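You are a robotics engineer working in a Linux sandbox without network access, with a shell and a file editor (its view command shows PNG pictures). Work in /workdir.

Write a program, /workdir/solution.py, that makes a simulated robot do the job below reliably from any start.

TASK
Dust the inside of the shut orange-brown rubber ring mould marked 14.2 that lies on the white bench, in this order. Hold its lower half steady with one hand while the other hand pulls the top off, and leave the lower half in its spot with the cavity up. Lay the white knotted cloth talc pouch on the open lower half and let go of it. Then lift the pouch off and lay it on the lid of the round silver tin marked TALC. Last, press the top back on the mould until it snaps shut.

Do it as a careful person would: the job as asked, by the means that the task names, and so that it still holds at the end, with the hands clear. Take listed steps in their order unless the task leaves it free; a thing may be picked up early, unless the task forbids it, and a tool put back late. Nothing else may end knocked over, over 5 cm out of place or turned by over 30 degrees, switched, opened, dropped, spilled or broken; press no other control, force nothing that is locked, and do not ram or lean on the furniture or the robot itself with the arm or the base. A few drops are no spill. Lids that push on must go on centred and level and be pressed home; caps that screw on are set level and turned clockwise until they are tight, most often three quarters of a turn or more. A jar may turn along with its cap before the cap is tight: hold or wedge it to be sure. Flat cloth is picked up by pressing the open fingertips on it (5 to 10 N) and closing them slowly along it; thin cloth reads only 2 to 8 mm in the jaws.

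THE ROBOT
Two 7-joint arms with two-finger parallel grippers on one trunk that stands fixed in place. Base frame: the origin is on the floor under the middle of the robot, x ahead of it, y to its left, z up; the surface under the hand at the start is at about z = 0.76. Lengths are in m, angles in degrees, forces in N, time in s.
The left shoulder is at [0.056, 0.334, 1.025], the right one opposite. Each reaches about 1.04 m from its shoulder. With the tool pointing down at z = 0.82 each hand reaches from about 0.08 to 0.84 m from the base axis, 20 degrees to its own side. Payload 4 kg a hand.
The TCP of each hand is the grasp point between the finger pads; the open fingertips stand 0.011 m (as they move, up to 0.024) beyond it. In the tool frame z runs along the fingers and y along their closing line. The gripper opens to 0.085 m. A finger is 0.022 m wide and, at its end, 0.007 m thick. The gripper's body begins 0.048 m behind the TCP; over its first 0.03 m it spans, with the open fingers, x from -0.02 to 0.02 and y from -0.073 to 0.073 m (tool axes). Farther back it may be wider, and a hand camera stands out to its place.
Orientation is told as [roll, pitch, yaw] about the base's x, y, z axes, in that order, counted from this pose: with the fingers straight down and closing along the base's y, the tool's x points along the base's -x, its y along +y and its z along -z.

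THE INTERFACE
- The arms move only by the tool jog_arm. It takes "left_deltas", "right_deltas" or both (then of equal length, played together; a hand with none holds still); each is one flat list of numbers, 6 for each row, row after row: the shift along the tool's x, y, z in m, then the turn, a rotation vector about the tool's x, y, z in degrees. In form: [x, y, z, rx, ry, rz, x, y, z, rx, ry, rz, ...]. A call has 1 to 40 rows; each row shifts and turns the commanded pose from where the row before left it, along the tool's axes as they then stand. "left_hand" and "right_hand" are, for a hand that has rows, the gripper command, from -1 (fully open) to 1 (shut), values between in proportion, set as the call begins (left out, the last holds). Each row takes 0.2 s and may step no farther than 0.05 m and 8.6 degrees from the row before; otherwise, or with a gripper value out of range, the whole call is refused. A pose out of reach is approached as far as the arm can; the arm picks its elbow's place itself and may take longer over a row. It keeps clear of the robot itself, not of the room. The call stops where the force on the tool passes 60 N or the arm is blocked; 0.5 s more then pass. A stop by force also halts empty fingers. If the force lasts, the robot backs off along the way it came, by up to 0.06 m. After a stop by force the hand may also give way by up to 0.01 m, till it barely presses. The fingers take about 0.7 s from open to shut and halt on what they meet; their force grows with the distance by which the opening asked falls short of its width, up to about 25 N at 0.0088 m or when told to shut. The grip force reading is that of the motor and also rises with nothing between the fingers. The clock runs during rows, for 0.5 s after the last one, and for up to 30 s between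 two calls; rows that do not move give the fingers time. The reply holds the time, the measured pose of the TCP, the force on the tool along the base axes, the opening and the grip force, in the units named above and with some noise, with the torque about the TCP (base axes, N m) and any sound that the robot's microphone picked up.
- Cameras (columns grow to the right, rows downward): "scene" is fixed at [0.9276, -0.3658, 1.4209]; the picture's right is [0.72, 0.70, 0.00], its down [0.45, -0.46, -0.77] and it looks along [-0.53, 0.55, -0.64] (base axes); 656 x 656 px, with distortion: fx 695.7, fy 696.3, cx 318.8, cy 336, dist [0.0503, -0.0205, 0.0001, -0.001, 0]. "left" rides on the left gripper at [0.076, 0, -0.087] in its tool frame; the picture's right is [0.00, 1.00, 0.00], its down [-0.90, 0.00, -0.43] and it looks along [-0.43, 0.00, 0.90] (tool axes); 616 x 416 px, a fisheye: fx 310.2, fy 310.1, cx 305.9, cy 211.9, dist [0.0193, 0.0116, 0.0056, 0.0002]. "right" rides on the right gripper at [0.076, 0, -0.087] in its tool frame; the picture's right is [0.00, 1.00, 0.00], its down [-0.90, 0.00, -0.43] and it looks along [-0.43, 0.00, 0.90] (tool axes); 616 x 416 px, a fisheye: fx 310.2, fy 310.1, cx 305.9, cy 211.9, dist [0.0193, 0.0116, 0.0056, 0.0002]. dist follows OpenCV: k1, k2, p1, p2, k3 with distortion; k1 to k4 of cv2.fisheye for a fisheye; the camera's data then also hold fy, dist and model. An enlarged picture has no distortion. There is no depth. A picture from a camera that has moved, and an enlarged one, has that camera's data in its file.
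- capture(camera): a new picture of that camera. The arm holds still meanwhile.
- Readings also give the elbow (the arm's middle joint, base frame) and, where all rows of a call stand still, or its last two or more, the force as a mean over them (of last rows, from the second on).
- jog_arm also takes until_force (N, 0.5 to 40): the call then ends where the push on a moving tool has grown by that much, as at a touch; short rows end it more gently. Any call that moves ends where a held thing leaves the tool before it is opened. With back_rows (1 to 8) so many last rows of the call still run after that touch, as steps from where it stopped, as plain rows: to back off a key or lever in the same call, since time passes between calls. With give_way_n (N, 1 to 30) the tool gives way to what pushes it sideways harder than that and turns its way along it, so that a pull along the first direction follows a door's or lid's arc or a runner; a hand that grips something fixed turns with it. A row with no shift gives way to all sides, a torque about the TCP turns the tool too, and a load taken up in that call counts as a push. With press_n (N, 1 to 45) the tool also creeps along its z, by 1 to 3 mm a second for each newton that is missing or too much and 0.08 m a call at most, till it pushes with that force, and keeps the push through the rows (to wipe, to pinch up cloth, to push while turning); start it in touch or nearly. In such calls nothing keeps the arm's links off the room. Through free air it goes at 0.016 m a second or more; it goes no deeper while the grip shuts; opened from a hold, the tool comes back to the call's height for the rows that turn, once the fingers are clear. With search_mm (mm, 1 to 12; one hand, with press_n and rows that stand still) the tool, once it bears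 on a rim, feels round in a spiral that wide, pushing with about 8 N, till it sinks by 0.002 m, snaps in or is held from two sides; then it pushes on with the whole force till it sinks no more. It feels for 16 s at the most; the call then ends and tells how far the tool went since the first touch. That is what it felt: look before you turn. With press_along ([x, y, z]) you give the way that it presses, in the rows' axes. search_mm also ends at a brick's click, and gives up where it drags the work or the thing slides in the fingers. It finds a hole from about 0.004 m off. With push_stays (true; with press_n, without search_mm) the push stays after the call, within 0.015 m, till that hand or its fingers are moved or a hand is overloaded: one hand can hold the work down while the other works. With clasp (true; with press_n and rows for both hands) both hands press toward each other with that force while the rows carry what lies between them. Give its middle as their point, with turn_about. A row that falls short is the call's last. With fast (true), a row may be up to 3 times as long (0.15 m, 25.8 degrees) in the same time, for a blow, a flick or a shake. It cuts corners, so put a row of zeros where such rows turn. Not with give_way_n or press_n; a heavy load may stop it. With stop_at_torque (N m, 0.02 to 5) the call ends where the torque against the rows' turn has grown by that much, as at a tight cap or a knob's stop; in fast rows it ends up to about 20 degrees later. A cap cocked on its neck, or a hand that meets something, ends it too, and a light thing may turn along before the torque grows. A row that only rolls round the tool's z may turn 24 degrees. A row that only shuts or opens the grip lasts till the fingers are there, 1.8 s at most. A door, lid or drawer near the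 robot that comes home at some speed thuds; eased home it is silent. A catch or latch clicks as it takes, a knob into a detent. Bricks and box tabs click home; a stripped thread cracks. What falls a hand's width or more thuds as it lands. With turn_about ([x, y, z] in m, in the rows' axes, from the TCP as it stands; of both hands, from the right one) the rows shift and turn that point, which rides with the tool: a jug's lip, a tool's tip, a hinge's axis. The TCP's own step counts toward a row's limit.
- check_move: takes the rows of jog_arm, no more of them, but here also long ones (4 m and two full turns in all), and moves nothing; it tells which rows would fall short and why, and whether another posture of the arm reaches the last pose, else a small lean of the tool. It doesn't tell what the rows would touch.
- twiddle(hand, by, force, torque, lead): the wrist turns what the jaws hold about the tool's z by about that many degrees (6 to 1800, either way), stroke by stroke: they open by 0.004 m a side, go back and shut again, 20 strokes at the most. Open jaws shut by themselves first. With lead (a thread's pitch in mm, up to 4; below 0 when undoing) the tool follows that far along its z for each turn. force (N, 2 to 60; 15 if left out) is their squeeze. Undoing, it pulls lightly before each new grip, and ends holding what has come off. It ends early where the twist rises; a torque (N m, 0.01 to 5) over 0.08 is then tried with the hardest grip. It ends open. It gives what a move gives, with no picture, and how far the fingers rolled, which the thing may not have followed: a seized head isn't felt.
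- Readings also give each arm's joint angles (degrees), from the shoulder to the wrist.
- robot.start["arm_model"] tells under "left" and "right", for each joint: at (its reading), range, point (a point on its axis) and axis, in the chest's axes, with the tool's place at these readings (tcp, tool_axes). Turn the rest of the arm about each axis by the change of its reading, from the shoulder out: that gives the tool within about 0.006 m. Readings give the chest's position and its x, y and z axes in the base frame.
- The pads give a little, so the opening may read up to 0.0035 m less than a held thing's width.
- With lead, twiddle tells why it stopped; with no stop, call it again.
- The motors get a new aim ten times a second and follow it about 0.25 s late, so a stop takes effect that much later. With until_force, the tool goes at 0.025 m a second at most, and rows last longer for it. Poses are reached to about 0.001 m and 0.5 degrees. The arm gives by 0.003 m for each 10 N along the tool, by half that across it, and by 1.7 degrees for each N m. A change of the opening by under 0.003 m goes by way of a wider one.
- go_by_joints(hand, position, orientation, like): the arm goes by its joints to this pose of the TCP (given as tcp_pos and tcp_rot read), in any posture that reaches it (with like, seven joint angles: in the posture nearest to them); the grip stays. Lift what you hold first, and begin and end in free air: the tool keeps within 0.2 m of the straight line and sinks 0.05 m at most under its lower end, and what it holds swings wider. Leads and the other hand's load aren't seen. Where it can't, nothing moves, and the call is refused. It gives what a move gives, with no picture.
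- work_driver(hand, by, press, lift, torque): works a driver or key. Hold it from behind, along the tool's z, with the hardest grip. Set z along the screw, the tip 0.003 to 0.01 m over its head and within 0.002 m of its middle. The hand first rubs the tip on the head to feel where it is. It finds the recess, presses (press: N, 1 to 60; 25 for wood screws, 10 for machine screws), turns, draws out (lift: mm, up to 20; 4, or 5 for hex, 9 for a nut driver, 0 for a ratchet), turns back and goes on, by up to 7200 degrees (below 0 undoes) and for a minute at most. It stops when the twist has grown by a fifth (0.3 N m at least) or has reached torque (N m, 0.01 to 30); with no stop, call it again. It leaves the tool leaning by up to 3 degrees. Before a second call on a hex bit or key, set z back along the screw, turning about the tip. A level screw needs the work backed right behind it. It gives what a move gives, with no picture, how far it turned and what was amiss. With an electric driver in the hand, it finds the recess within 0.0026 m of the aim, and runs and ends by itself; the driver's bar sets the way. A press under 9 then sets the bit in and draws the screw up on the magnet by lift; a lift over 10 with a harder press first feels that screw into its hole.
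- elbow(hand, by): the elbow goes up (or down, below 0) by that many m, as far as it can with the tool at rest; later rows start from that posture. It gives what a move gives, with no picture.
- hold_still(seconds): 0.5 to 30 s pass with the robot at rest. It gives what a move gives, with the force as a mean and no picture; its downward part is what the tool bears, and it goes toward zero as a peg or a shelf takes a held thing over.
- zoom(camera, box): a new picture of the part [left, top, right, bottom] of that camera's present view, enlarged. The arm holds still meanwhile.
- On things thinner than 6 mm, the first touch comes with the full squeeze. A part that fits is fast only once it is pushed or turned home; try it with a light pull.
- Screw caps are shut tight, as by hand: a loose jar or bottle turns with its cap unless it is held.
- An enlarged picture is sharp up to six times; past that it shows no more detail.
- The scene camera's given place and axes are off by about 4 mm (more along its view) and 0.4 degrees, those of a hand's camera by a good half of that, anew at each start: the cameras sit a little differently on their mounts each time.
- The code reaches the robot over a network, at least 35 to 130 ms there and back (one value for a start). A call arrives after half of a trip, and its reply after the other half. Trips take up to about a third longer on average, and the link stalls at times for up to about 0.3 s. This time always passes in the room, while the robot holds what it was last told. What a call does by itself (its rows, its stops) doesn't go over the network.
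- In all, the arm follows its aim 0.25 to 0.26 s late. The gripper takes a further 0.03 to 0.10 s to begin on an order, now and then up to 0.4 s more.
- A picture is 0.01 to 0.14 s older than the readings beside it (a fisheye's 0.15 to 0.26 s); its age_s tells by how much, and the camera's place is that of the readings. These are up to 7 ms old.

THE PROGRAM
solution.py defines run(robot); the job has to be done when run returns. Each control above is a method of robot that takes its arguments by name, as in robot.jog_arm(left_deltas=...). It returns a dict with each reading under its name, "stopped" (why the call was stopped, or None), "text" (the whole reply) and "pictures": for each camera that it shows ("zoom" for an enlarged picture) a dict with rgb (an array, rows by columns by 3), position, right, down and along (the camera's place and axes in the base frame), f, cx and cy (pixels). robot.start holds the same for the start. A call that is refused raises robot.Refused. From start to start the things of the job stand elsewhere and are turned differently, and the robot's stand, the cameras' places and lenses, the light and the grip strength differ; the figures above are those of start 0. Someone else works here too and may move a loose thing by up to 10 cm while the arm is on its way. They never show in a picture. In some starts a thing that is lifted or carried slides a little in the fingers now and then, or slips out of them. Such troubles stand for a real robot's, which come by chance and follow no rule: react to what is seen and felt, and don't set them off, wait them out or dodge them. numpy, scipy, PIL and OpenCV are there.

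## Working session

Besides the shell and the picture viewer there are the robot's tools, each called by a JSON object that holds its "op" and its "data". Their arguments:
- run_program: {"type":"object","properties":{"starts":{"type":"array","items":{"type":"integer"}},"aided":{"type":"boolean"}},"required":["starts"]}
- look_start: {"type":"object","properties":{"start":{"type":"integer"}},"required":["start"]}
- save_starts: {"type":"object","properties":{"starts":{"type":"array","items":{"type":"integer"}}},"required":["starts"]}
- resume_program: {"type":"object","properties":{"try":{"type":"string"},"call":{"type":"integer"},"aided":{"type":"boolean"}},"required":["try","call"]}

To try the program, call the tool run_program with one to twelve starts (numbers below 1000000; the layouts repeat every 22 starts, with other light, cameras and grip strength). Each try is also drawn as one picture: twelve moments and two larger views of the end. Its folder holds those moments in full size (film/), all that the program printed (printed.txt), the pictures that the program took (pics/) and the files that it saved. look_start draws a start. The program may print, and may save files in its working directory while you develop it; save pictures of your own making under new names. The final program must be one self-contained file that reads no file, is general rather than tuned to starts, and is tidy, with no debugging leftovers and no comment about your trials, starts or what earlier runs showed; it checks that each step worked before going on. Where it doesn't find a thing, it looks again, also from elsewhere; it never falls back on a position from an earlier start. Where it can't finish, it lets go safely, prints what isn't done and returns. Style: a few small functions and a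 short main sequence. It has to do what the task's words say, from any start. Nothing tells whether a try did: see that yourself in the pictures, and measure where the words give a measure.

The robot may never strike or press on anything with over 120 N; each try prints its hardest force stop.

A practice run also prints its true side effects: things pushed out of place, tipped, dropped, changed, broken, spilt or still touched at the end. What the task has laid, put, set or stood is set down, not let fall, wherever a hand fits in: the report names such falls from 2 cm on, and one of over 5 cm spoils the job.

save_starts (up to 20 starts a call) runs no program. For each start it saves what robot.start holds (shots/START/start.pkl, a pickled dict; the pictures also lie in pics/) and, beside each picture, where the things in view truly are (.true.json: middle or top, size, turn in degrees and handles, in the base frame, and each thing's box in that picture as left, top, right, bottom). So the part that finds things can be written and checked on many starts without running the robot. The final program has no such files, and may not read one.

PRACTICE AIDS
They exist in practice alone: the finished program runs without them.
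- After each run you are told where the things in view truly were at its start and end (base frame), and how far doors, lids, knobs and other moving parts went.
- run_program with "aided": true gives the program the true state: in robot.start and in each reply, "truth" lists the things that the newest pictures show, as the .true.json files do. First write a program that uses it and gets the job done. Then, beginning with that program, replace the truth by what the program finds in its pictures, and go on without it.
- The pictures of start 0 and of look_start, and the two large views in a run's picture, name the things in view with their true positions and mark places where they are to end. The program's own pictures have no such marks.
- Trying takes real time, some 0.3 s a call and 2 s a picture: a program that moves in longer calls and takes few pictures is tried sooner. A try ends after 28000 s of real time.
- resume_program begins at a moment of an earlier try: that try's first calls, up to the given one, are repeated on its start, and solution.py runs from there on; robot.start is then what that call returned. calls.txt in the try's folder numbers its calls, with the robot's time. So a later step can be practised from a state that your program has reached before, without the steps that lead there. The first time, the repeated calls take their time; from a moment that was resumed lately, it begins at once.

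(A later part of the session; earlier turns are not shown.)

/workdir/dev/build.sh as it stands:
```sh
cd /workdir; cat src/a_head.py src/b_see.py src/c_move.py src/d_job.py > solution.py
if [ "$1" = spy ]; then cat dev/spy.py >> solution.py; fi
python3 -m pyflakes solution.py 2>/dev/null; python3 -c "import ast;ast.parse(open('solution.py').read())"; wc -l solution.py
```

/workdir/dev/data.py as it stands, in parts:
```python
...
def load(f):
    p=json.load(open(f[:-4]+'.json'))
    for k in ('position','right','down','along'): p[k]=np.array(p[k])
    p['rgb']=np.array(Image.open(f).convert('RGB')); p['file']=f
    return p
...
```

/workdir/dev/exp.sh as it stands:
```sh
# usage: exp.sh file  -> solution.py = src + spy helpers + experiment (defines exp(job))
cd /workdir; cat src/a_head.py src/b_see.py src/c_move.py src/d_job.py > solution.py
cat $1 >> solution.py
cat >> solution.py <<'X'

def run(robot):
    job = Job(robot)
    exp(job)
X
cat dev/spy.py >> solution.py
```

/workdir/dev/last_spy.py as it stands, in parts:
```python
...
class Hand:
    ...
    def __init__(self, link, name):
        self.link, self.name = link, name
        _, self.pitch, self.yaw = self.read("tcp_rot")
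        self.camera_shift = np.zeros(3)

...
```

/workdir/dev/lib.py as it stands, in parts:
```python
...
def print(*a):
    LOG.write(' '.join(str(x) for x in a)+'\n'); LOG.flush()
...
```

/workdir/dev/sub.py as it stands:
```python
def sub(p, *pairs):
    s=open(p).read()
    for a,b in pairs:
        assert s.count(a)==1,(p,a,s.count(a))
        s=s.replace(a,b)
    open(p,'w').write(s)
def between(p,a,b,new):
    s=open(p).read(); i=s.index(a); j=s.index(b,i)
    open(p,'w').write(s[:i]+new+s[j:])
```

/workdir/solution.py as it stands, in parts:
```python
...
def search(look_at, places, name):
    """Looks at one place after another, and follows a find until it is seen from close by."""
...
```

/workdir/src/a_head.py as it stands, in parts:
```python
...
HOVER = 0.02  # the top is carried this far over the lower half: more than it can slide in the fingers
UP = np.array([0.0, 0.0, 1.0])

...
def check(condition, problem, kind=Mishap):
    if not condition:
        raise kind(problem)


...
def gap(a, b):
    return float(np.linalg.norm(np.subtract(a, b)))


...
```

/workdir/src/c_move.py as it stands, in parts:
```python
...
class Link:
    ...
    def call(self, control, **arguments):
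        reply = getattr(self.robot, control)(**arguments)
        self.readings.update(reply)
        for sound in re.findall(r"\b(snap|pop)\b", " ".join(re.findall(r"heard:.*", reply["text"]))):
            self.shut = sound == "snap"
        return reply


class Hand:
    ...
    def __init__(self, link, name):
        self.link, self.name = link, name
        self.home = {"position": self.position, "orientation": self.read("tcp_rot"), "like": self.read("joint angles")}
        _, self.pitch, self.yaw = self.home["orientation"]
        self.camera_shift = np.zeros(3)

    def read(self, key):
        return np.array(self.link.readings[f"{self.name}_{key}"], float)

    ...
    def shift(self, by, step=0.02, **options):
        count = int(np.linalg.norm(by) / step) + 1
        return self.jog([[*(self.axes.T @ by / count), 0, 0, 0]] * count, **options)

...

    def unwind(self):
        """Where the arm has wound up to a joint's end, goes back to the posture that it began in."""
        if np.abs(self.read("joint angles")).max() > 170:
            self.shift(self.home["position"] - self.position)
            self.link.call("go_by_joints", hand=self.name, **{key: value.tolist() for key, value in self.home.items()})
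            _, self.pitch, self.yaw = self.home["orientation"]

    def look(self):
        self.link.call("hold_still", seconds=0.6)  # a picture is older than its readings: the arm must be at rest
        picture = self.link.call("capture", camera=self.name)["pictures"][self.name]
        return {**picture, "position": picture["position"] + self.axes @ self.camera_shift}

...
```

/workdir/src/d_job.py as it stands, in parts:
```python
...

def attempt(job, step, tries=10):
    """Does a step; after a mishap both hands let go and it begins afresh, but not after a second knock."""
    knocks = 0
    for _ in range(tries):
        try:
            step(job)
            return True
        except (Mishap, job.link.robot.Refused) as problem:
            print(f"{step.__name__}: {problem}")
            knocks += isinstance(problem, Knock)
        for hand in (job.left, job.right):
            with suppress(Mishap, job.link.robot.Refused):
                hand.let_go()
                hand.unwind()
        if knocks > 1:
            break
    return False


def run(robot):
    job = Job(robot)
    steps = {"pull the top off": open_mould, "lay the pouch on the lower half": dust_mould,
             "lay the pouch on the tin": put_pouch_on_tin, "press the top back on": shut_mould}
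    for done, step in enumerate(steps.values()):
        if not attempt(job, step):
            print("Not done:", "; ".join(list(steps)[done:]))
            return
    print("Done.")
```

{"op": "save_starts", "data": {"starts": [3060,3061,3062,3063,3064,3065,3066,3067,3068,3069,3070,3071,3072,3073,3074,3075,3076,3077,3078,3079]}}

```text
shots/3060: start.pkl, pics/000_scene.true.json, pics/000_right.true.json, pics/000_left.true.json
shots/3061: start.pkl, pics/000_scene.true.json, pics/000_right.true.json, pics/000_left.true.json
shots/3062: start.pkl, pics/000_scene.true.json, pics/000_right.true.json, pics/000_left.true.json
shots/3063: start.pkl, pics/000_scene.true.json, pics/000_right.true.json, pics/000_left.true.json
shots/3064: start.pkl, pics/000_scene.true.json, pics/000_right.true.json, pics/000_left.true.json
shots/3065: start.pkl, pics/000_scene.true.json, pics/000_right.true.json, pics/000_left.true.json
shots/3066: start.pkl, pics/000_scene.true.json, pics/000_right.true.json, pics/000_left.true.json
shots/3067: start.pkl, pics/000_scene.true.json, pics/000_right.true.json, pics/000_left.true.json
shots/3068: start.pkl, pics/000_scene.true.json, pics/000_right.true.json, pics/000_left.true.json
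shots/3069: start.pkl, pics/000_scene.true.json, pics/000_right.true.json, pics/000_left.true.json
shots/3070: start.pkl, pics/000_scene.true.json, pics/000_right.true.json, pics/000_left.true.json
shots/3071: start.pkl, pics/000_scene.true.json, pics/000_right.true.json, pics/000_left.true.json
shots/3072: start.pkl, pics/000_scene.true.json, pics/000_right.true.json, pics/000_left.true.json
shots/3073: start.pkl, pics/000_scene.true.json, pics/000_right.true.json, pics/000_left.true.json
shots/3074: start.pkl, pics/000_scene.true.json, pics/000_right.true.json, pics/000_left.true.json
shots/3075: start.pkl, pics/000_scene.true.json, pics/000_right.true.json, pics/000_left.true.json
shots/3076: start.pkl, pics/000_scene.true.json, pics/000_right.true.json, pics/000_left.true.json
shots/3077: start.pkl, pics/000_scene.true.json, pics/000_right.true.json, pics/000_left.true.json
shots/3078: start.pkl, pics/000_scene.true.json, pics/000_right.true.json, pics/000_left.true.json
shots/3079: start.pkl, pics/000_scene.true.json, pics/000_right.true.json, pics/000_left.true.json
```

{"op": "save_starts", "data": {"starts": [3080,3081,3082,3083,3084,3085,3086,3087,3088,3089,3090,3091,3092,3093,3094,3095,3096,3097,3098,3099]}}

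```text
shots/3080: start.pkl, pics/000_scene.true.json, pics/000_right.true.json, pics/000_left.true.json
shots/3081: start.pkl, pics/000_scene.true.json, pics/000_right.true.json, pics/000_left.true.json
shots/3082: start.pkl, pics/000_scene.true.json, pics/000_right.true.json, pics/000_left.true.json
shots/3083: start.pkl, pics/000_scene.true.json, pics/000_right.true.json, pics/000_left.true.json
shots/3084: start.pkl, pics/000_scene.true.json, pics/000_right.true.json, pics/000_left.true.json
shots/3085: start.pkl, pics/000_scene.true.json, pics/000_right.true.json, pics/000_left.true.json
shots/3086: start.pkl, pics/000_scene.true.json, pics/000_right.true.json, pics/000_left.true.json
shots/3087: start.pkl, pics/000_scene.true.json, pics/000_right.true.json, pics/000_left.true.json
shots/3088: start.pkl, pics/000_scene.true.json, pics/000_right.true.json, pics/000_left.true.json
shots/3089: start.pkl, pics/000_scene.true.json, pics/000_right.true.json, pics/000_left.true.json
shots/3090: start.pkl, pics/000_scene.true.json, pics/000_right.true.json, pics/000_left.true.json
shots/3091: start.pkl, pics/000_scene.true.json, pics/000_right.true.json, pics/000_left.true.json
shots/3092: start.pkl, pics/000_scene.true.json, pics/000_right.true.json, pics/000_left.true.json
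shots/3093: start.pkl, pics/000_scene.true.json, pics/000_right.true.json, pics/000_left.true.json
shots/3094: start.pkl, pics/000_scene.true.json, pics/000_right.true.json, pics/000_left.true.json
shots/3095: start.pkl, pics/000_scene.true.json, pics/000_right.true.json, pics/000_left.true.json
shots/3096: start.pkl, pics/000_scene.true.json, pics/000_right.true.json, pics/000_left.true.json
shots/3097: start.pkl, pics/000_scene.true.json, pics/000_right.true.json, pics/000_left.true.json
shots/3098: start.pkl, pics/000_scene.true.json, pics/000_right.true.json, pics/000_left.true.json
shots/3099: start.pkl, pics/000_scene.true.json, pics/000_right.true.json, pics/000_left.true.json
```

```bash
cd /workdir && python3 - <<'E'
import pickle,numpy as np,glob,json
like={'left':[-15,25,-45,85,18,80,148],'right':[-15,25,-45,85,18,80,142]}
P={'left':[],'right':[]};C=[]
for d in sorted(glob.glob('shots/*'),key=lambda d:int(d[6:])):
    s=pickle.load(open(d+'/start.pkl','rb'))
    C.append(s['chest position']+list(np.ravel(s['chest axes'])))
    for h in like:
        P[h].append(s[h+'_tcp_pos']+s[h+'_tcp_rot']+[s[h+'_gripper_width']])
        if np.abs(np.array(s[h+'_joint angles'])-like[h]).max()>40: print(d,h,s[h+'_tcp_pos'],np.round(s[h+'_joint angles']).astype(int).tolist(),s[h+'_elbow'])
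for h in P: print(h,np.min(P[h],0),np.max(P[h],0))
print(np.ptp(C,axis=0))
# true places
T={}
for d in sorted(glob.glob('shots/*'),key=lambda d:int(d[6:])):
    n=int(d[6:])
    for f in glob.glob(d+'/pics/*.true.json'):
        j=json.load(open(f)); j=j if isinstance(j,list) else j.get('things',j)
        for t in j:
            if t['name'] in('mould top','talc pouch','talc tin lid'): T.setdefault((n%22,t['name']),set()).add((tuple(t['centre']),t.get('yaw')))
print({k:len(v) for k,v in T.items() if len(v)>1})
E
```

```text
shots/31 left [0.4712, 0.2709, 1.034] [137, -47, 82, 92, 47, 94, 126] [0.2938, 0.5312, 1.3176]
shots/2018 left [0.5481, 0.3048, 0.9941] [34, 33, 52, 82, -26, 77, -161] [0.2556, 0.2112, 1.3761]
shots/3000 left [0.4789, 0.257, 1.0486] [140, -46, 84, 88, 46, 96, 126] [0.2962, 0.5136, 1.3206]
shots/3011 right [0.5541, -0.3838, 1.0184] [23, 32, 51, 78, -25, 81, -153] [0.2728, -0.2493, 1.3764]
shots/3014 left [0.4743, 0.2656, 1.0596] [139, -45, 82, 88, 45, 97, 127] [0.2919, 0.5135, 1.3268]
shots/3016 left [0.5543, 0.3421, 0.9827] [24, 32, 43, 82, -22, 74, -160] [0.2686, 0.2414, 1.3825]
shots/3017 left [0.4715, 0.2701, 1.0366] [138, -47, 82, 92, 47, 94, 126] [0.2909, 0.5263, 1.3177]
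shots/3033 right [0.452, -0.302, 1.0708] [-46, 34, -85, 87, 34, 90, 142] [0.2094, -0.5018, 1.3801]
shots/3085 right [0.4527, -0.3007, 1.0523] [-46, 36, -87, 90, 36, 88, 138] [0.2219, -0.5146, 1.3668]
shots/3096 left [0.4699, 0.2732, 1.0692] [137, -45, 81, 87, 45, 98, 128] [0.282, 0.5207, 1.3313]
left [ 0.4055  0.0942  0.9827 -0.2    -0.1    -0.1     0.0848] [0.5543 0.3421 1.0897 0.1    0.     0.1    0.0856]
right [ 0.4117 -0.3838  0.9799 -0.1    -0.1    -0.1     0.0848] [ 0.5541 -0.0871  1.0894  0.2     0.      0.1     0.0857]
[0.0004 0.0005 0.0004 0.     0.0002 0.     0.0002 0.     0.     0.
 0.     0.    ]
{(0, 'talc pouch'): 2, (6, 'talc pouch'): 2, (10, 'talc pouch'): 2, (11, 'talc pouch'): 2, (17, 'talc pouch'): 2, (20, 'talc pouch'): 2}
```

```bash
cd /workdir && cat > dev/e9.py <<'E'
def exp(job):
    for hand,y,like in ((job.left,0.22,[-15,22,-45,86,16,79,148]),(job.right,-0.22,[-15,22,-45,86,16,79,148])):
        print(hand.name,'from',hand.position,hand.read('joint angles'))
        hand.shift(np.array([0.45,y,1.05])-hand.position,0.035)
        print(' mid',hand.position,hand.read('joint angles'))
        try:
            r=job.link.call('go_by_joints',hand=hand.name,position=[0.45,y,1.05],orientation=[0,0,0],like=like)
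            print(' to',r['time'],hand.position,hand.read('joint angles'),r['stopped'],[l for l in r['text'].split('\n') if not l.startswith(('time','left_','right_','chest'))])
        except job.link.robot.Refused as e: print(' refused',e)
E
bash dev/exp.sh dev/e9.py
```

```text
(no output)
```

{"op": "run_program", "data": {"starts": [31,2018,3011], "aided": true}}

```text
start 31: the program ran to its end; ended at 12 s after 4 calls; force stops 0; side effects: none; picture: runs/050_start31/film.png
truly, at the start (base frame, m): ring mould middle [0.57, -0.1, 0.77], turned -90.0 degrees; talc pouch middle [0.667, 0.291, 0.778]; talc tin lid middle [0.795, 0.1, 0.778], turned -90.0 degrees; mould top middle [0.57, -0.1, 0.786], turned -90.0 degrees; power switch middle [0.745, 0.372, 0.964], turned to 90.0 degrees (shut 0.0, open 90.0); wax ring middle [0.791, -0.06, 0.767], turned -104.0 degrees; wax ring middle [0.796, -0.019, 0.767], turned -82.0 degrees; steel ring tray middle [0.8, -0.07, 0.768], turned -88.0 degrees; bench scale tare button middle [0.784, -0.325, 0.779], slid to -0.0 (shut 0.0, open 0.002); talc tin middle [0.795, 0.1, 0.771], turned -90.0 degrees; bench scale middle [0.87, -0.27, 0.769], turned -90.0 degrees; stop key middle [0.856, 0.475, 0.989], slid to -0.0 (shut 0.0, open 0.002)
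truly, at the end (base frame, m): ring mould middle [0.57, -0.1, 0.77], turned -90.0 degrees; talc pouch middle [0.667, 0.291, 0.778]; talc tin lid middle [0.795, 0.1, 0.778], turned -90.0 degrees; mould top middle [0.57, -0.1, 0.786], turned -90.0 degrees; power switch middle [0.745, 0.372, 0.964], turned to 90.0 degrees (shut 0.0, open 90.0); bench scale tare button middle [0.784, -0.325, 0.779], slid to -0.0 (shut 0.0, open 0.002)
truly, parts that move: power switch turns from 0 (shut) to 90 (open) degrees: 90 at the start, 90 to 90 on the way, 90 at the end; bench scale tare button slides from 0 (shut) to 2 (open) mm: -0 at the start, -0 to -0 on the way, -0 at the end; stop key slides from 0 (shut) to 2 (open) mm: -0 at the start, -0 to -0 on the way, -0 at the end
left from [0.4712 0.2709 1.034 ] [137.4 -47.1  82.4  92.   46.7  94.2 125.9]
 mid [0.4488 0.2199 1.0509] [143.3 -43.6  82.5  91.6  43.4  94.2 120.1]
 to 8.9 [0.4503 0.2198 1.0496] [-17.2  18.9 -45.2  89.   13.8  77.6 150.6] None []
right from [ 0.5284 -0.126   0.9982] [  5.1  33.3 -32.3  74.9  17.6  76.6 142.8]
 mid [ 0.4502 -0.2189  1.051 ] [-10.8  16.8 -35.5  89.1   9.9  77.  154.3]
 to 11.6 [ 0.4498 -0.2203  1.0498] [-16.9  18.8 -44.7  88.9  13.5  77.7 150.9] None []

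start 2018: the program ran to its end; ended at 21 s after 4 calls; force stops 0; side effects: none; picture: runs/050_start2018/film.png
truly, at the start (base frame, m): ring mould middle [0.57, -0.1, 0.77], turned -90.0 degrees; talc pouch middle [0.622, 0.218, 0.778]; talc tin lid middle [0.795, 0.1, 0.778], turned -90.0 degrees; power switch middle [0.745, 0.372, 0.964], turned to 90.0 degrees (shut 0.0, open 90.0); emergency stop middle [0.755, 0.363, 1.057], slid to 0.0 (shut 0.0, open 0.007); zero key middle [0.793, 0.413, 0.963], slid to -0.0 (shut 0.0, open 0.002); heat key middle [0.797, 0.409, 0.989], slid to -0.0 (shut 0.0, open 0.002); mould top middle [0.57, -0.1, 0.786], turned -90.0 degrees; temp plus key middle [0.872, 0.501, 0.963], slid to -0.0 (shut 0.0, open 0.002); first program key middle [0.867, 0.505, 0.936], slid to -0.0 (shut 0.0, open 0.002); talc tin middle [0.795, 0.1, 0.771], turned -90.0 degrees
truly, at the end (base frame, m): ring mould middle [0.57, -0.1, 0.77], turned -90.0 degrees; talc pouch middle [0.622, 0.218, 0.778]; talc tin lid middle [0.795, 0.1, 0.778], turned -90.0 degrees; mould top middle [0.57, -0.1, 0.786], turned -90.0 degrees; power switch middle [0.745, 0.372, 0.964], turned to 90.0 degrees (shut 0.0, open 90.0); bench scale tare button middle [0.784, -0.325, 0.779], slid to -0.0 (shut 0.0, open 0.002)
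truly, parts that move: power switch turns from 0 (shut) to 90 (open) degrees: 90 at the start, 90 to 90 on the way, 90 at the end; emergency stop slides from 0 (shut) to 7 (open) mm: 0 at the start, 0 to 0 on the way, 0 at the end; zero key slides from 0 (shut) to 2 (open) mm: -0 at the start, -0 to -0 on the way, -0 at the end; heat key slides from 0 (shut) to 2 (open) mm: -0 at the start, -0 to -0 on the way, -0 at the end; temp plus key slides from 0 (shut) to 2 (open) mm: -0 at the start, -0 to -0 on the way, -0 at the end; first program key slides from 0 (shut) to 2 (open) mm: -0 at the start, -0 to -0 on the way, -0 at the end; bench scale tare button slides from 0 (shut) to 2 (open) mm: -0 at the start, -0 to -0 on the way, -0 at the end
left from [0.5481 0.3048 0.9941] [  33.5   32.7   51.7   82.5  -25.8   77.1 -160.6]
 mid [0.4509 0.2207 1.049 ] [  63.    21.8   67.8   91.7  -20.4   80.2 -173.2]
 to 18.6 [0.45   0.2204 1.0502] [-17.3  19.1 -45.2  88.7  13.6  78.  150.7] None []
right from [ 0.4403 -0.1323  1.0589] [  1.7  20.4 -37.   83.4  12.3  80.2 141. ]
 mid [ 0.4497 -0.2195  1.0504] [-11.   17.  -35.7  89.    9.9  77.1 154.3]
 to 21.2 [ 0.4497 -0.2198  1.05  ] [-17.7  19.2 -46.   88.8  14.   78.  150.3] None []

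start 3011: the program ran to its end; ended at 21 s after 4 calls; force stops 0; side effects: none; picture: runs/050_start3011/film.png
truly, at the start (base frame, m): ring mould middle [0.52, -0.15, 0.77], turned -90.0 degrees; talc pouch middle [0.461, -0.005, 0.778]; talc tin lid middle [0.745, 0.05, 0.778], turned -90.0 degrees; bench scale tare button middle [0.734, -0.375, 0.779], slid to -0.0 (shut 0.0, open 0.002); rubber stamp middle [0.74, -0.49, 0.796], turned -84.0 degrees; emergency stop middle [0.705, 0.313, 1.057], slid to 0.0 (shut 0.0, open 0.007); mould top middle [0.52, -0.15, 0.786], turned -90.0 degrees; bench scale middle [0.82, -0.32, 0.769], turned -90.0 degrees; heat key middle [0.747, 0.36, 0.989], slid to -0.0 (shut 0.0, open 0.002); ink pad middle [0.77, -0.63, 0.768], turned -90.0 degrees; wax ring middle [0.741, -0.11, 0.767], turned -104.0 degrees; steel ring tray middle [0.75, -0.12, 0.768], turned -88.0 degrees; fan key middle [0.767, 0.382, 0.989], slid to -0.0 (shut 0.0, open 0.002); talc tin middle [0.745, 0.05, 0.771], turned -90.0 degrees; time minus key middle [0.762, 0.385, 0.963], slid to -0.0 (shut 0.0, open 0.002); top unit drawer middle [0.677, -0.47, 0.612], slid to -0.0 (shut 0.0, open 0.37)
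truly, at the end (base frame, m): ring mould middle [0.52, -0.15, 0.77], turned -90.0 degrees; talc pouch middle [0.461, -0.005, 0.778]; talc tin lid middle [0.745, 0.05, 0.778], turned -90.0 degrees; emergency stop middle [0.705, 0.313, 1.057], slid to 0.0 (shut 0.0, open 0.007); power switch middle [0.695, 0.322, 0.964], turned to 90.0 degrees (shut 0.0, open 90.0); mould top middle [0.52, -0.15, 0.786], turned -90.0 degrees; heat key middle [0.747, 0.36, 0.989], slid to -0.0 (shut 0.0, open 0.002); fan key middle [0.767, 0.382, 0.989], slid to -0.0 (shut 0.0, open 0.002); time minus key middle [0.762, 0.385, 0.963], slid to -0.0 (shut 0.0, open 0.002); back key middle [0.786, 0.403, 0.989], slid to -0.0 (shut 0.0, open 0.002); time plus key middle [0.782, 0.407, 0.963], slid to -0.0 (shut 0.0, open 0.002); third program key middle [0.778, 0.411, 0.936], slid to -0.0 (shut 0.0, open 0.002); stop key middle [0.806, 0.425, 0.989], slid to -0.0 (shut 0.0, open 0.002); wax ring middle [0.741, -0.11, 0.767], turned -104.0 degrees; temp minus key middle [0.802, 0.429, 0.963], slid to -0.0 (shut 0.0, open 0.002); bench scale tare button middle [0.734, -0.375, 0.779], slid to -0.0 (shut 0.0, open 0.002)
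truly, parts that move: bench scale tare button slides from 0 (shut) to 2 (open) mm: -0 at the start, -0 to -0 on the way, -0 at the end; emergency stop slides from 0 (shut) to 7 (open) mm: 0 at the start, 0 to 0 on the way, 0 at the end; heat key slides from 0 (shut) to 2 (open) mm: -0 at the start, -0 to -0 on the way, -0 at the end; fan key slides from 0 (shut) to 2 (open) mm: -0 at the start, -0 to -0 on the way, -0 at the end; time minus key slides from 0 (shut) to 2 (open) mm: -0 at the start, -0 to -0 on the way, -0 at the end; top unit drawer slides from 0 (shut) to 370 (open) mm: -0 at the start, -0 to -0 on the way, -0 at the end; back key slides from 0 (shut) to 2 (open) mm: -0 at the start, -0 to -0 on the way, -0 at the end; time plus key slides from 0 (shut) to 2 (open) mm: -0 at the start, -0 to -0 on the way, -0 at the end
left from [0.4423 0.1248 1.0522] [ -1.2  22.8 -43.5  83.4  15.7  80.  137.3]
 mid [0.4505 0.2199 1.0503] [-16.2  18.5 -43.2  88.9  12.6  77.5 151.9]
 to 2.1 [0.4502 0.2207 1.05  ] [-17.6  19.1 -45.5  88.8  13.7  77.8 150.8] None []
right from [ 0.5541 -0.3838  1.0184] [  22.8   32.4   50.7   77.6  -24.8   81.4 -152.9]
 mid [ 0.4503 -0.2201  1.0503] [  61.2   20.2   63.7   91.5  -18.3   79.5 -175.6]
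 to 21.0 [ 0.4498 -0.22    1.0499] [-17.   19.  -44.9  88.8  13.6  78.  150.7] None []
```

View /workdir/runs/050_start2018/film.png

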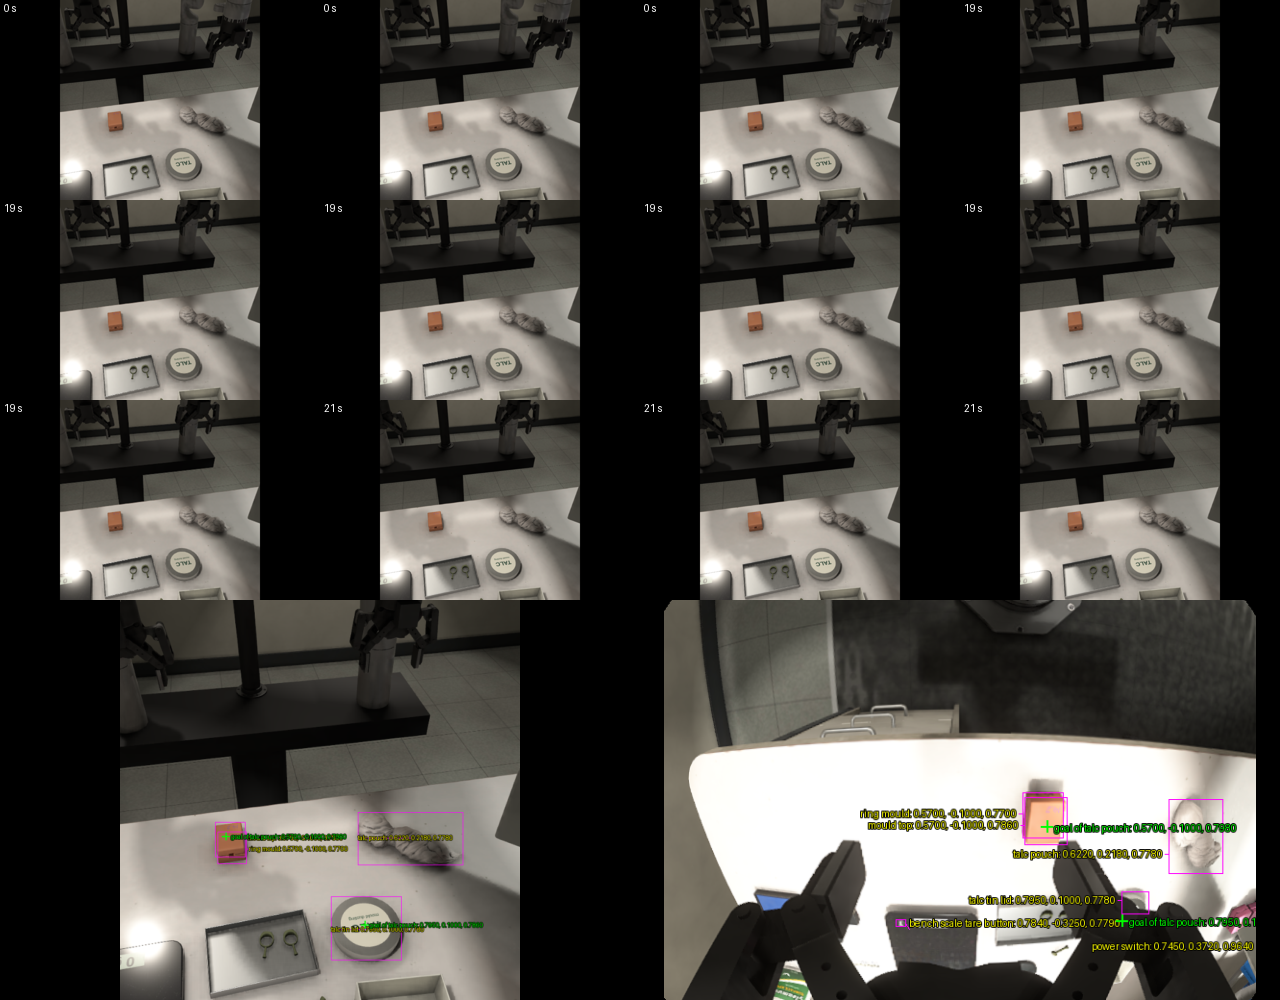

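View /workdir/runs/050_start31/film.png

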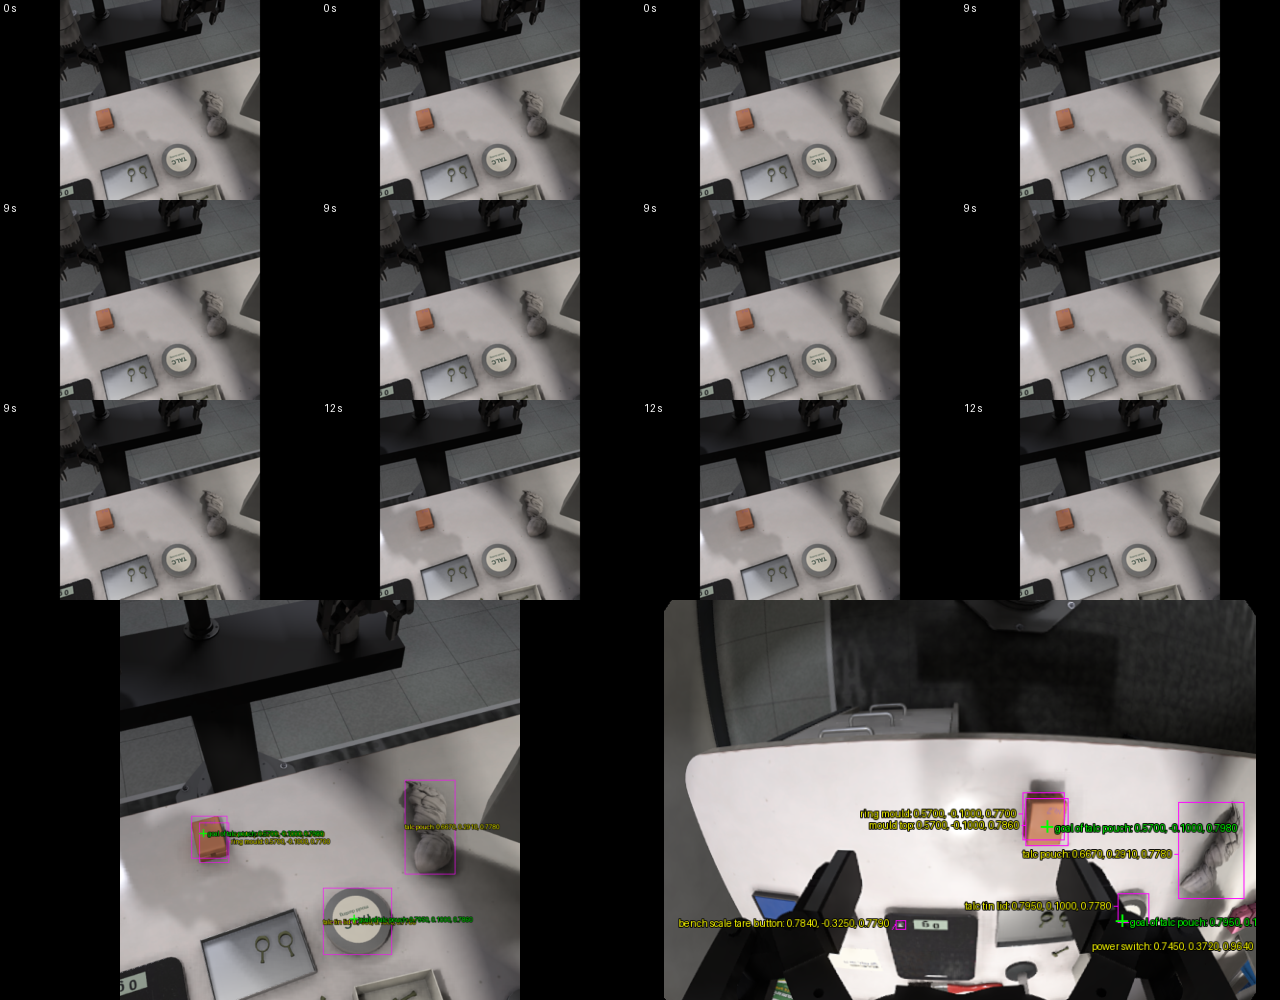

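```bash
cd /workdir && python3 - <<'E'
exec(open('dev/sub.py').read())
sub('src/a_head.py',('''UP = np.array''','''REST = {"left": [0.41, 0.2, 1.08], "right": [0.41, -0.2, 1.08]}  # high up and near the trunk
POSTURE = [-10, 12, -37, 89, 7, 82, 152]  # either arm's joints at rest: the wrist has room for the job's turns
UP = np.array'''))
sub('src/c_move.py',('''        self.home = {"position": self.position, "orientation": self.read("tcp_rot"), "like": self.read("joint angles")}
        _, self.pitch, self.yaw = self.home["orientation"]
''','''        _, self.pitch, self.yaw = self.read("tcp_rot")
'''))
between('src/c_move.py','    def unwind(','    def look(self)','''    def rest(self):
        """Goes to its resting place and takes up the working posture, however the arm was wound before."""
        place = REST[self.name]
        check(not self.shift(place - self.position, 0.035), f"the {self.name} hand met something", Knock)
        self.link.call("go_by_joints", hand=self.name, position=place, orientation=[0, 0, 0], like=POSTURE)
        _, self.pitch, self.yaw = self.read("tcp_rot")
        check(gap(self.read("joint angles"), POSTURE) < 60, f"the {self.name} arm is not in its working posture")

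''')
sub('src/d_job.py',('''                hand.unwind()
''','''                if np.abs(hand.read("joint angles")).max() > 170:  # wound up to a joint's end
                    hand.rest()
'''),
('''def attempt(''','''def ready_arms(job):
    job.left.rest()
    job.right.rest()


def attempt('''),
('''    steps = {"pull the top off": open_mould, "lay the pouch on the lower half": dust_mould,
             "lay the pouch on the tin": put_pouch_on_tin, "press the top back on": shut_mould}
''','''    steps = {"ready the arms": ready_arms,
             "pull the top off": open_mould,
             "lay the pouch on the lower half": dust_mould,
             "lay the pouch on the tin": put_pouch_on_tin,
             "press the top back on": shut_mould}
'''))
E
bash dev/build.sh spy; grep -n "unwind\|\.home" src/*.py
```

```text
873 solution.py
```

{"op": "run_program", "data": {"starts": [2018,3000,3011,3016]}}

```text
start 2018: the program ran to its end; ended at 248 s after 149 calls; force stops 0; side effects: none; picture: runs/051_start2018/film.png
truly, at the start (base frame, m): ring mould middle [0.57, -0.1, 0.77], turned -90.0 degrees; talc pouch middle [0.622, 0.218, 0.778]; talc tin lid middle [0.795, 0.1, 0.778], turned -90.0 degrees; power switch middle [0.745, 0.372, 0.964], turned to 90.0 degrees (shut 0.0, open 90.0); emergency stop middle [0.755, 0.363, 1.057], slid to 0.0 (shut 0.0, open 0.007); zero key middle [0.793, 0.413, 0.963], slid to -0.0 (shut 0.0, open 0.002); heat key middle [0.797, 0.409, 0.989], slid to -0.0 (shut 0.0, open 0.002); mould top middle [0.57, -0.1, 0.786], turned -90.0 degrees; temp plus key middle [0.872, 0.501, 0.963], slid to -0.0 (shut 0.0, open 0.002); first program key middle [0.867, 0.505, 0.936], slid to -0.0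 (shut 0.0, open 0.002); talc tin middle [0.795, 0.1, 0.771], turned -90.0 degrees
truly, at the end (base frame, m): ring mould middle [0.571, -0.1, 0.77], turned -91.0 degrees; talc pouch middle [0.792, 0.099, 0.801]; talc tin lid middle [0.795, 0.1, 0.778], turned -90.0 degrees; mould top middle [0.571, -0.1, 0.786], turned -90.0 degrees; wax ring middle [0.791, -0.06, 0.767], turned -104.0 degrees; steel ring tray middle [0.8, -0.07, 0.768], turned -88.0 degrees; wax ring middle [0.796, -0.019, 0.767], turned -82.0 degrees; bench scale tare button middle [0.784, -0.325, 0.779], slid to -0.0 (shut 0.0, open 0.002); talc tin middle [0.795, 0.1, 0.771], turned -90.0 degrees; bench scale middle [0.87, -0.27, 0.769], turned -90.0 degrees; rubber stamp middle [0.79, -0.44, 0.796], turned -84.0 degrees; wax offcut middle [0.902, -0.003, 0.764], turned -50.0 degrees; ring size mandrel middle [0.97, -0.08, 0.837], turned -90.0 degrees; wax offcut middle [0.931, 0.129, 0.767], turned -80.0 degrees
truly, parts that move: power switch turns from 0 (shut) to 90 (open) degrees: 90 at the start, 90 to 90 on the way, 90 at the end; emergency stop slides from 0 (shut) to 7 (open) mm: 0 at the start, 0 to 0 on the way, 0 at the end; zero key slides from 0 (shut) to 2 (open) mm: -0 at the start, -0 to -0 on the way, -0 at the end; heat key slides from 0 (shut) to 2 (open) mm: -0 at the start, -0 to -0 on the way, -0 at the end; temp plus key slides from 0 (shut) to 2 (open) mm: -0 at the start, -0 to -0 on the way, -0 at the end; first program key slides from 0 (shut) to 2 (open) mm: -0 at the start, -0 to -0 on the way, -0 at the end; bench scale tare button slides from 0 (shut) to 2 (open) mm: -0 at the start, -0 to -0 on the way, -0 at the end; third program key slides from 0 (shut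) to 2 (open) mm: -0 at the start, -0 to -0 on the way, -0 at the end
Done.

start 3000: the program ran to its end; ended at 232 s after 153 calls; force stops 0; side effects: none; picture: runs/051_start3000/film.png
truly, at the start (base frame, m): ring mould middle [0.52, -0.1, 0.77], turned -90.0 degrees; talc pouch middle [0.555, 0.306, 0.778]; talc tin lid middle [0.745, 0.1, 0.778], turned -90.0 degrees; emergency stop middle [0.705, 0.363, 1.057], slid to 0.0 (shut 0.0, open 0.007); power switch middle [0.695, 0.372, 0.964], turned to 90.0 degrees (shut 0.0, open 90.0); mould top middle [0.52, -0.1, 0.786], turned -90.0 degrees; talc tin middle [0.745, 0.1, 0.771], turned -90.0 degrees; wax ring middle [0.741, -0.06, 0.767], turned -104.0 degrees; start key middle [0.826, 0.497, 0.989], slid to -0.0 (shut 0.0, open 0.002); wax ring middle [0.746, -0.019, 0.767], turned -82.0 degrees; steel ring tray middle [0.75, -0.07, 0.768], turned -88.0 degrees
truly, at the end (base frame, m): ring mould middle [0.521, -0.099, 0.77], turned -89.0 degrees; talc pouch middle [0.743, 0.098, 0.801]; talc tin lid middle [0.745, 0.1, 0.778], turned -90.0 degrees; mould top middle [0.521, -0.099, 0.786], turned -90.0 degrees; wax ring middle [0.741, -0.06, 0.767], turned -104.0 degrees; steel ring tray middle [0.75, -0.07, 0.768], turned -88.0 degrees; wax ring middle [0.746, -0.019, 0.767], turned -82.0 degrees; bench scale tare button middle [0.734, -0.325, 0.779], slid to -0.0 (shut 0.0, open 0.002); talc tin middle [0.745, 0.1, 0.771], turned -90.0 degrees; bench scale middle [0.82, -0.27, 0.769], turned -90.0 degrees; rubber stamp middle [0.74, -0.44, 0.796], turned -84.0 degrees; wax offcut middle [0.852, -0.003, 0.764], turned -50.0 degrees; ring size mandrel middle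 [0.92, -0.08, 0.837], turned -90.0 degrees; wax offcut middle [0.881, 0.129, 0.767], turned -80.0 degrees
truly, parts that move: emergency stop slides from 0 (shut) to 7 (open) mm: 0 at the start, 0 to 0 on the way, 0 at the end; power switch turns from 0 (shut) to 90 (open) degrees: 90 at the start, 90 to 90 on the way, 90 at the end; start key slides from 0 (shut) to 2 (open) mm: -0 at the start, -0 to -0 on the way, -0 at the end; bench scale tare button slides from 0 (shut) to 2 (open) mm: -0 at the start, -0 to -0 on the way, -0 at the end; second unit drawer slides from 0 (shut) to 370 (open) mm: 0 at the start, 0 to 0 on the way, 0 at the end
Done.

start 3011: the program ran to its end; ended at 241 s after 148 calls; force stops 0; side effects: none; picture: runs/051_start3011/film.png
truly, at the start (base frame, m): ring mould middle [0.52, -0.15, 0.77], turned -90.0 degrees; talc pouch middle [0.461, -0.005, 0.778]; talc tin lid middle [0.745, 0.05, 0.778], turned -90.0 degrees; bench scale tare button middle [0.734, -0.375, 0.779], slid to -0.0 (shut 0.0, open 0.002); rubber stamp middle [0.74, -0.49, 0.796], turned -84.0 degrees; emergency stop middle [0.705, 0.313, 1.057], slid to 0.0 (shut 0.0, open 0.007); mould top middle [0.52, -0.15, 0.786], turned -90.0 degrees; bench scale middle [0.82, -0.32, 0.769], turned -90.0 degrees; heat key middle [0.747, 0.36, 0.989], slid to -0.0 (shut 0.0, open 0.002); ink pad middle [0.77, -0.63, 0.768], turned -90.0 degrees; wax ring middle [0.741, -0.11, 0.767], turned -104.0 degrees; steel ring tray middle [0.75, -0.12, 0.768], turned -88.0 degrees; fan key middle [0.767, 0.382, 0.989], slid to -0.0 (shut 0.0, open 0.002); talc tin middle [0.745, 0.05, 0.771], turned -90.0 degrees; time minus key middle [0.762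, 0.385, 0.963], slid to -0.0 (shut 0.0, open 0.002); top unit drawer middle [0.677, -0.47, 0.612], slid to -0.0 (shut 0.0, open 0.37)
truly, at the end (base frame, m): ring mould middle [0.519, -0.149, 0.77], turned -90.0 degrees; talc pouch middle [0.743, 0.048, 0.801]; talc tin lid middle [0.745, 0.05, 0.778], turned -90.0 degrees; mould top middle [0.519, -0.149, 0.786], turned -90.0 degrees; wax ring middle [0.741, -0.11, 0.767], turned -104.0 degrees; steel ring tray middle [0.75, -0.12, 0.768], turned -88.0 degrees; wax ring middle [0.746, -0.069, 0.767], turned -82.0 degrees; bench scale tare button middle [0.734, -0.375, 0.779], slid to -0.0 (shut 0.0, open 0.002); talc tin middle [0.745, 0.05, 0.771], turned -90.0 degrees; bench scale middle [0.82, -0.32, 0.769], turned -90.0 degrees; rubber stamp middle [0.74, -0.49, 0.796], turned -84.0 degrees; wax offcut middle [0.852, -0.053, 0.764], turned -50.0 degrees; ring size mandrel middle [0.92, -0.13, 0.837], turned -90.0 degrees
truly, parts that move: bench scale tare button slides from 0 (shut) to 2 (open) mm: -0 at the start, -0 to -0 on the way, -0 at the end; emergency stop slides from 0 (shut) to 7 (open) mm: 0 at the start, 0 to 0 on the way, 0 at the end; heat key slides from 0 (shut) to 2 (open) mm: -0 at the start, -0 to -0 on the way, -0 at the end; fan key slides from 0 (shut) to 2 (open) mm: -0 at the start, -0 to -0 on the way, -0 at the end; time minus key slides from 0 (shut) to 2 (open) mm: -0 at the start, -0 to -0 on the way, -0 at the end; top unit drawer slides from 0 (shut) to 370 (open) mm: -0 at the start, -0 to -0 on the way, -0 at the end; back key slides from 0 (shut) to 2 (open) mm: -0 at the start, -0 to -0 on the way, -0 at the end; time plus key slides from 0 (shut) to 2 (open) mm: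 -0 at the start, -0 to -0 on the way, -0 at the end
Done.

start 3016: the program ran to its end; ended at 243 s after 148 calls; force stops 0; side effects: none; picture: runs/051_start3016/film.png
truly, at the start (base frame, m): ring mould middle [0.52, -0.05, 0.77], turned -90.0 degrees; talc pouch middle [0.566, 0.254, 0.778]; talc tin lid middle [0.745, 0.15, 0.778], turned -90.0 degrees; power switch middle [0.695, 0.422, 0.964], turned to 90.0 degrees (shut 0.0, open 90.0); mould top middle [0.52, -0.05, 0.786], turned -90.0 degrees; time plus key middle [0.782, 0.507, 0.963], slid to -0.0 (shut 0.0, open 0.002); back key middle [0.786, 0.503, 0.989], slid to -0.0 (shut 0.0, open 0.002); temp minus key middle [0.802, 0.529, 0.963], slid to -0.0 (shut 0.0, open 0.002); stop key middle [0.806, 0.525, 0.989], slid to -0.0 (shut 0.0, open 0.002); second program key middle [0.798, 0.533, 0.936], slid to -0.0 (shut 0.0, open 0.002); temp plus key middle [0.822, 0.551, 0.963], slid to -0.0 (shut 0.0, open 0.002); start key middle [0.826, 0.547, 0.989], slid to -0.0 (shut 0.0, open 0.002); first program key middle [0.817, 0.555, 0.936], slid to -0.0 (shut 0.0, open 0.002); talc tin middle [0.745, 0.15, 0.771], turned -90.0 degrees; wax ring middle [0.741, -0.01, 0.767], turned -104.0 degrees; bench scale tare button middle [0.734, -0.275, 0.779], slid to -0.0 (shut 0.0, open 0.002)
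truly, at the end (base frame, m): ring mould middle [0.52, -0.05, 0.77], turned -89.0 degrees; talc pouch middle [0.751, 0.156, 0.801]; talc tin lid middle [0.745, 0.15, 0.778], turned -90.0 degrees; mould top middle [0.52, -0.05, 0.786], turned -89.0 degrees; wax ring middle [0.741, -0.01, 0.767], turned -104.0 degrees; steel ring tray middle [0.75, -0.02, 0.768], turned -88.0 degrees; wax ring middle [0.746, 0.031, 0.767], turned -82.0 degrees; bench scale tare button middle [0.734, -0.275, 0.779], slid to -0.0 (shut 0.0, open 0.002); talc tin middle [0.745, 0.15, 0.771], turned -90.0 degrees; bench scale middle [0.82, -0.22, 0.769], turned -90.0 degrees; rubber stamp middle [0.74, -0.39, 0.796], turned -84.0 degrees; wax offcut middle [0.852, 0.047, 0.764], turned -50.0 degrees; ring size mandrel middle [0.92, -0.03, 0.837], turned -90.0 degrees; wax offcut middle [0.881, 0.179, 0.767], turned -80.0 degrees
truly, parts that move: power switch turns from 0 (shut) to 90 (open) degrees: 90 at the start, 90 to 90 on the way, 90 at the end; time plus key slides from 0 (shut) to 2 (open) mm: -0 at the start, -0 to -0 on the way, -0 at the end; back key slides from 0 (shut) to 2 (open) mm: -0 at the start, -0 to -0 on the way, -0 at the end; temp minus key slides from 0 (shut) to 2 (open) mm: -0 at the start, -0 to -0 on the way, -0 at the end; stop key slides from 0 (shut) to 2 (open) mm: -0 at the start, -0 to -0 on the way, -0 at the end; second program key slides from 0 (shut) to 2 (open) mm: -0 at the start, -0 to -0 on the way, -0 at the end; temp plus key slides from 0 (shut) to 2 (open) mm: -0 at the start, -0 to -0 on the way, -0 at the end; start key slides from 0 (shut) to 2 (open) mm: -0 at the start, -0 to -0 on the way, -0 at the end
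Done.
```

```bash
cd /workdir && cat > dev/jm.py <<'E'
import sys,glob,re,numpy as np
for f in sorted(glob.glob('/workdir/runs/'+sys.argv[1]+'/log.txt')):
    J={'L':[],'R':[]};F=[]
    for l in open(f):
        m=re.search(r' ([LR]) \[.*F(\[.*?\]) w.* J(\[.*?\])',l)
        if m and int(l.split()[0])>4:
            J[m[1]].append(eval(m[3])); F.append((np.linalg.norm(eval(m[2])),l.split()[1]))
    print(f[14:-8],' '.join(f"{h} {np.min(J[h],0).tolist()}..{np.max(J[h],0).tolist()}".replace(', ',',') for h in J),[(round(a),b.split('<')[-1]) for a,b in sorted(F)[-2:]])
E
python3 dev/jm.py '051*'; bash dev/build.sh; cp solution.py dev/final_v4.py
```

```text
051_start2018 L [17,16,2,33,-33,11,-120]..[74,72,47,124,25,69,-13] R [-47,39,-65,64,-12,39,-16]..[35,83,15,90,36,72,143] [(8, 'open_mould'), (14, 'run')]
051_start3000 L [-1,10,-2,52,-34,-32,-118]..[91,72,64,137,22,65,4] R [-56,35,-69,79,-12,32,-18]..[39,84,16,100,40,67,138] [(9, 'open_mould'), (14, 'run')]
051_start3011 L [20,20,-4,39,-32,30,-130]..[72,68,30,111,25,88,-22] R [-59,32,-68,81,-11,38,-13]..[34,83,16,102,41,70,143] [(7, 'open_mould'), (14, 'run')]
051_start3016 L [11,11,1,58,-36,13,-113]..[77,61,48,130,20,64,-9] R [-54,36,-72,71,-12,27,-23]..[43,86,17,101,42,69,137] [(8, 'open_mould'), (15, 'run')]
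810 solution.py
```

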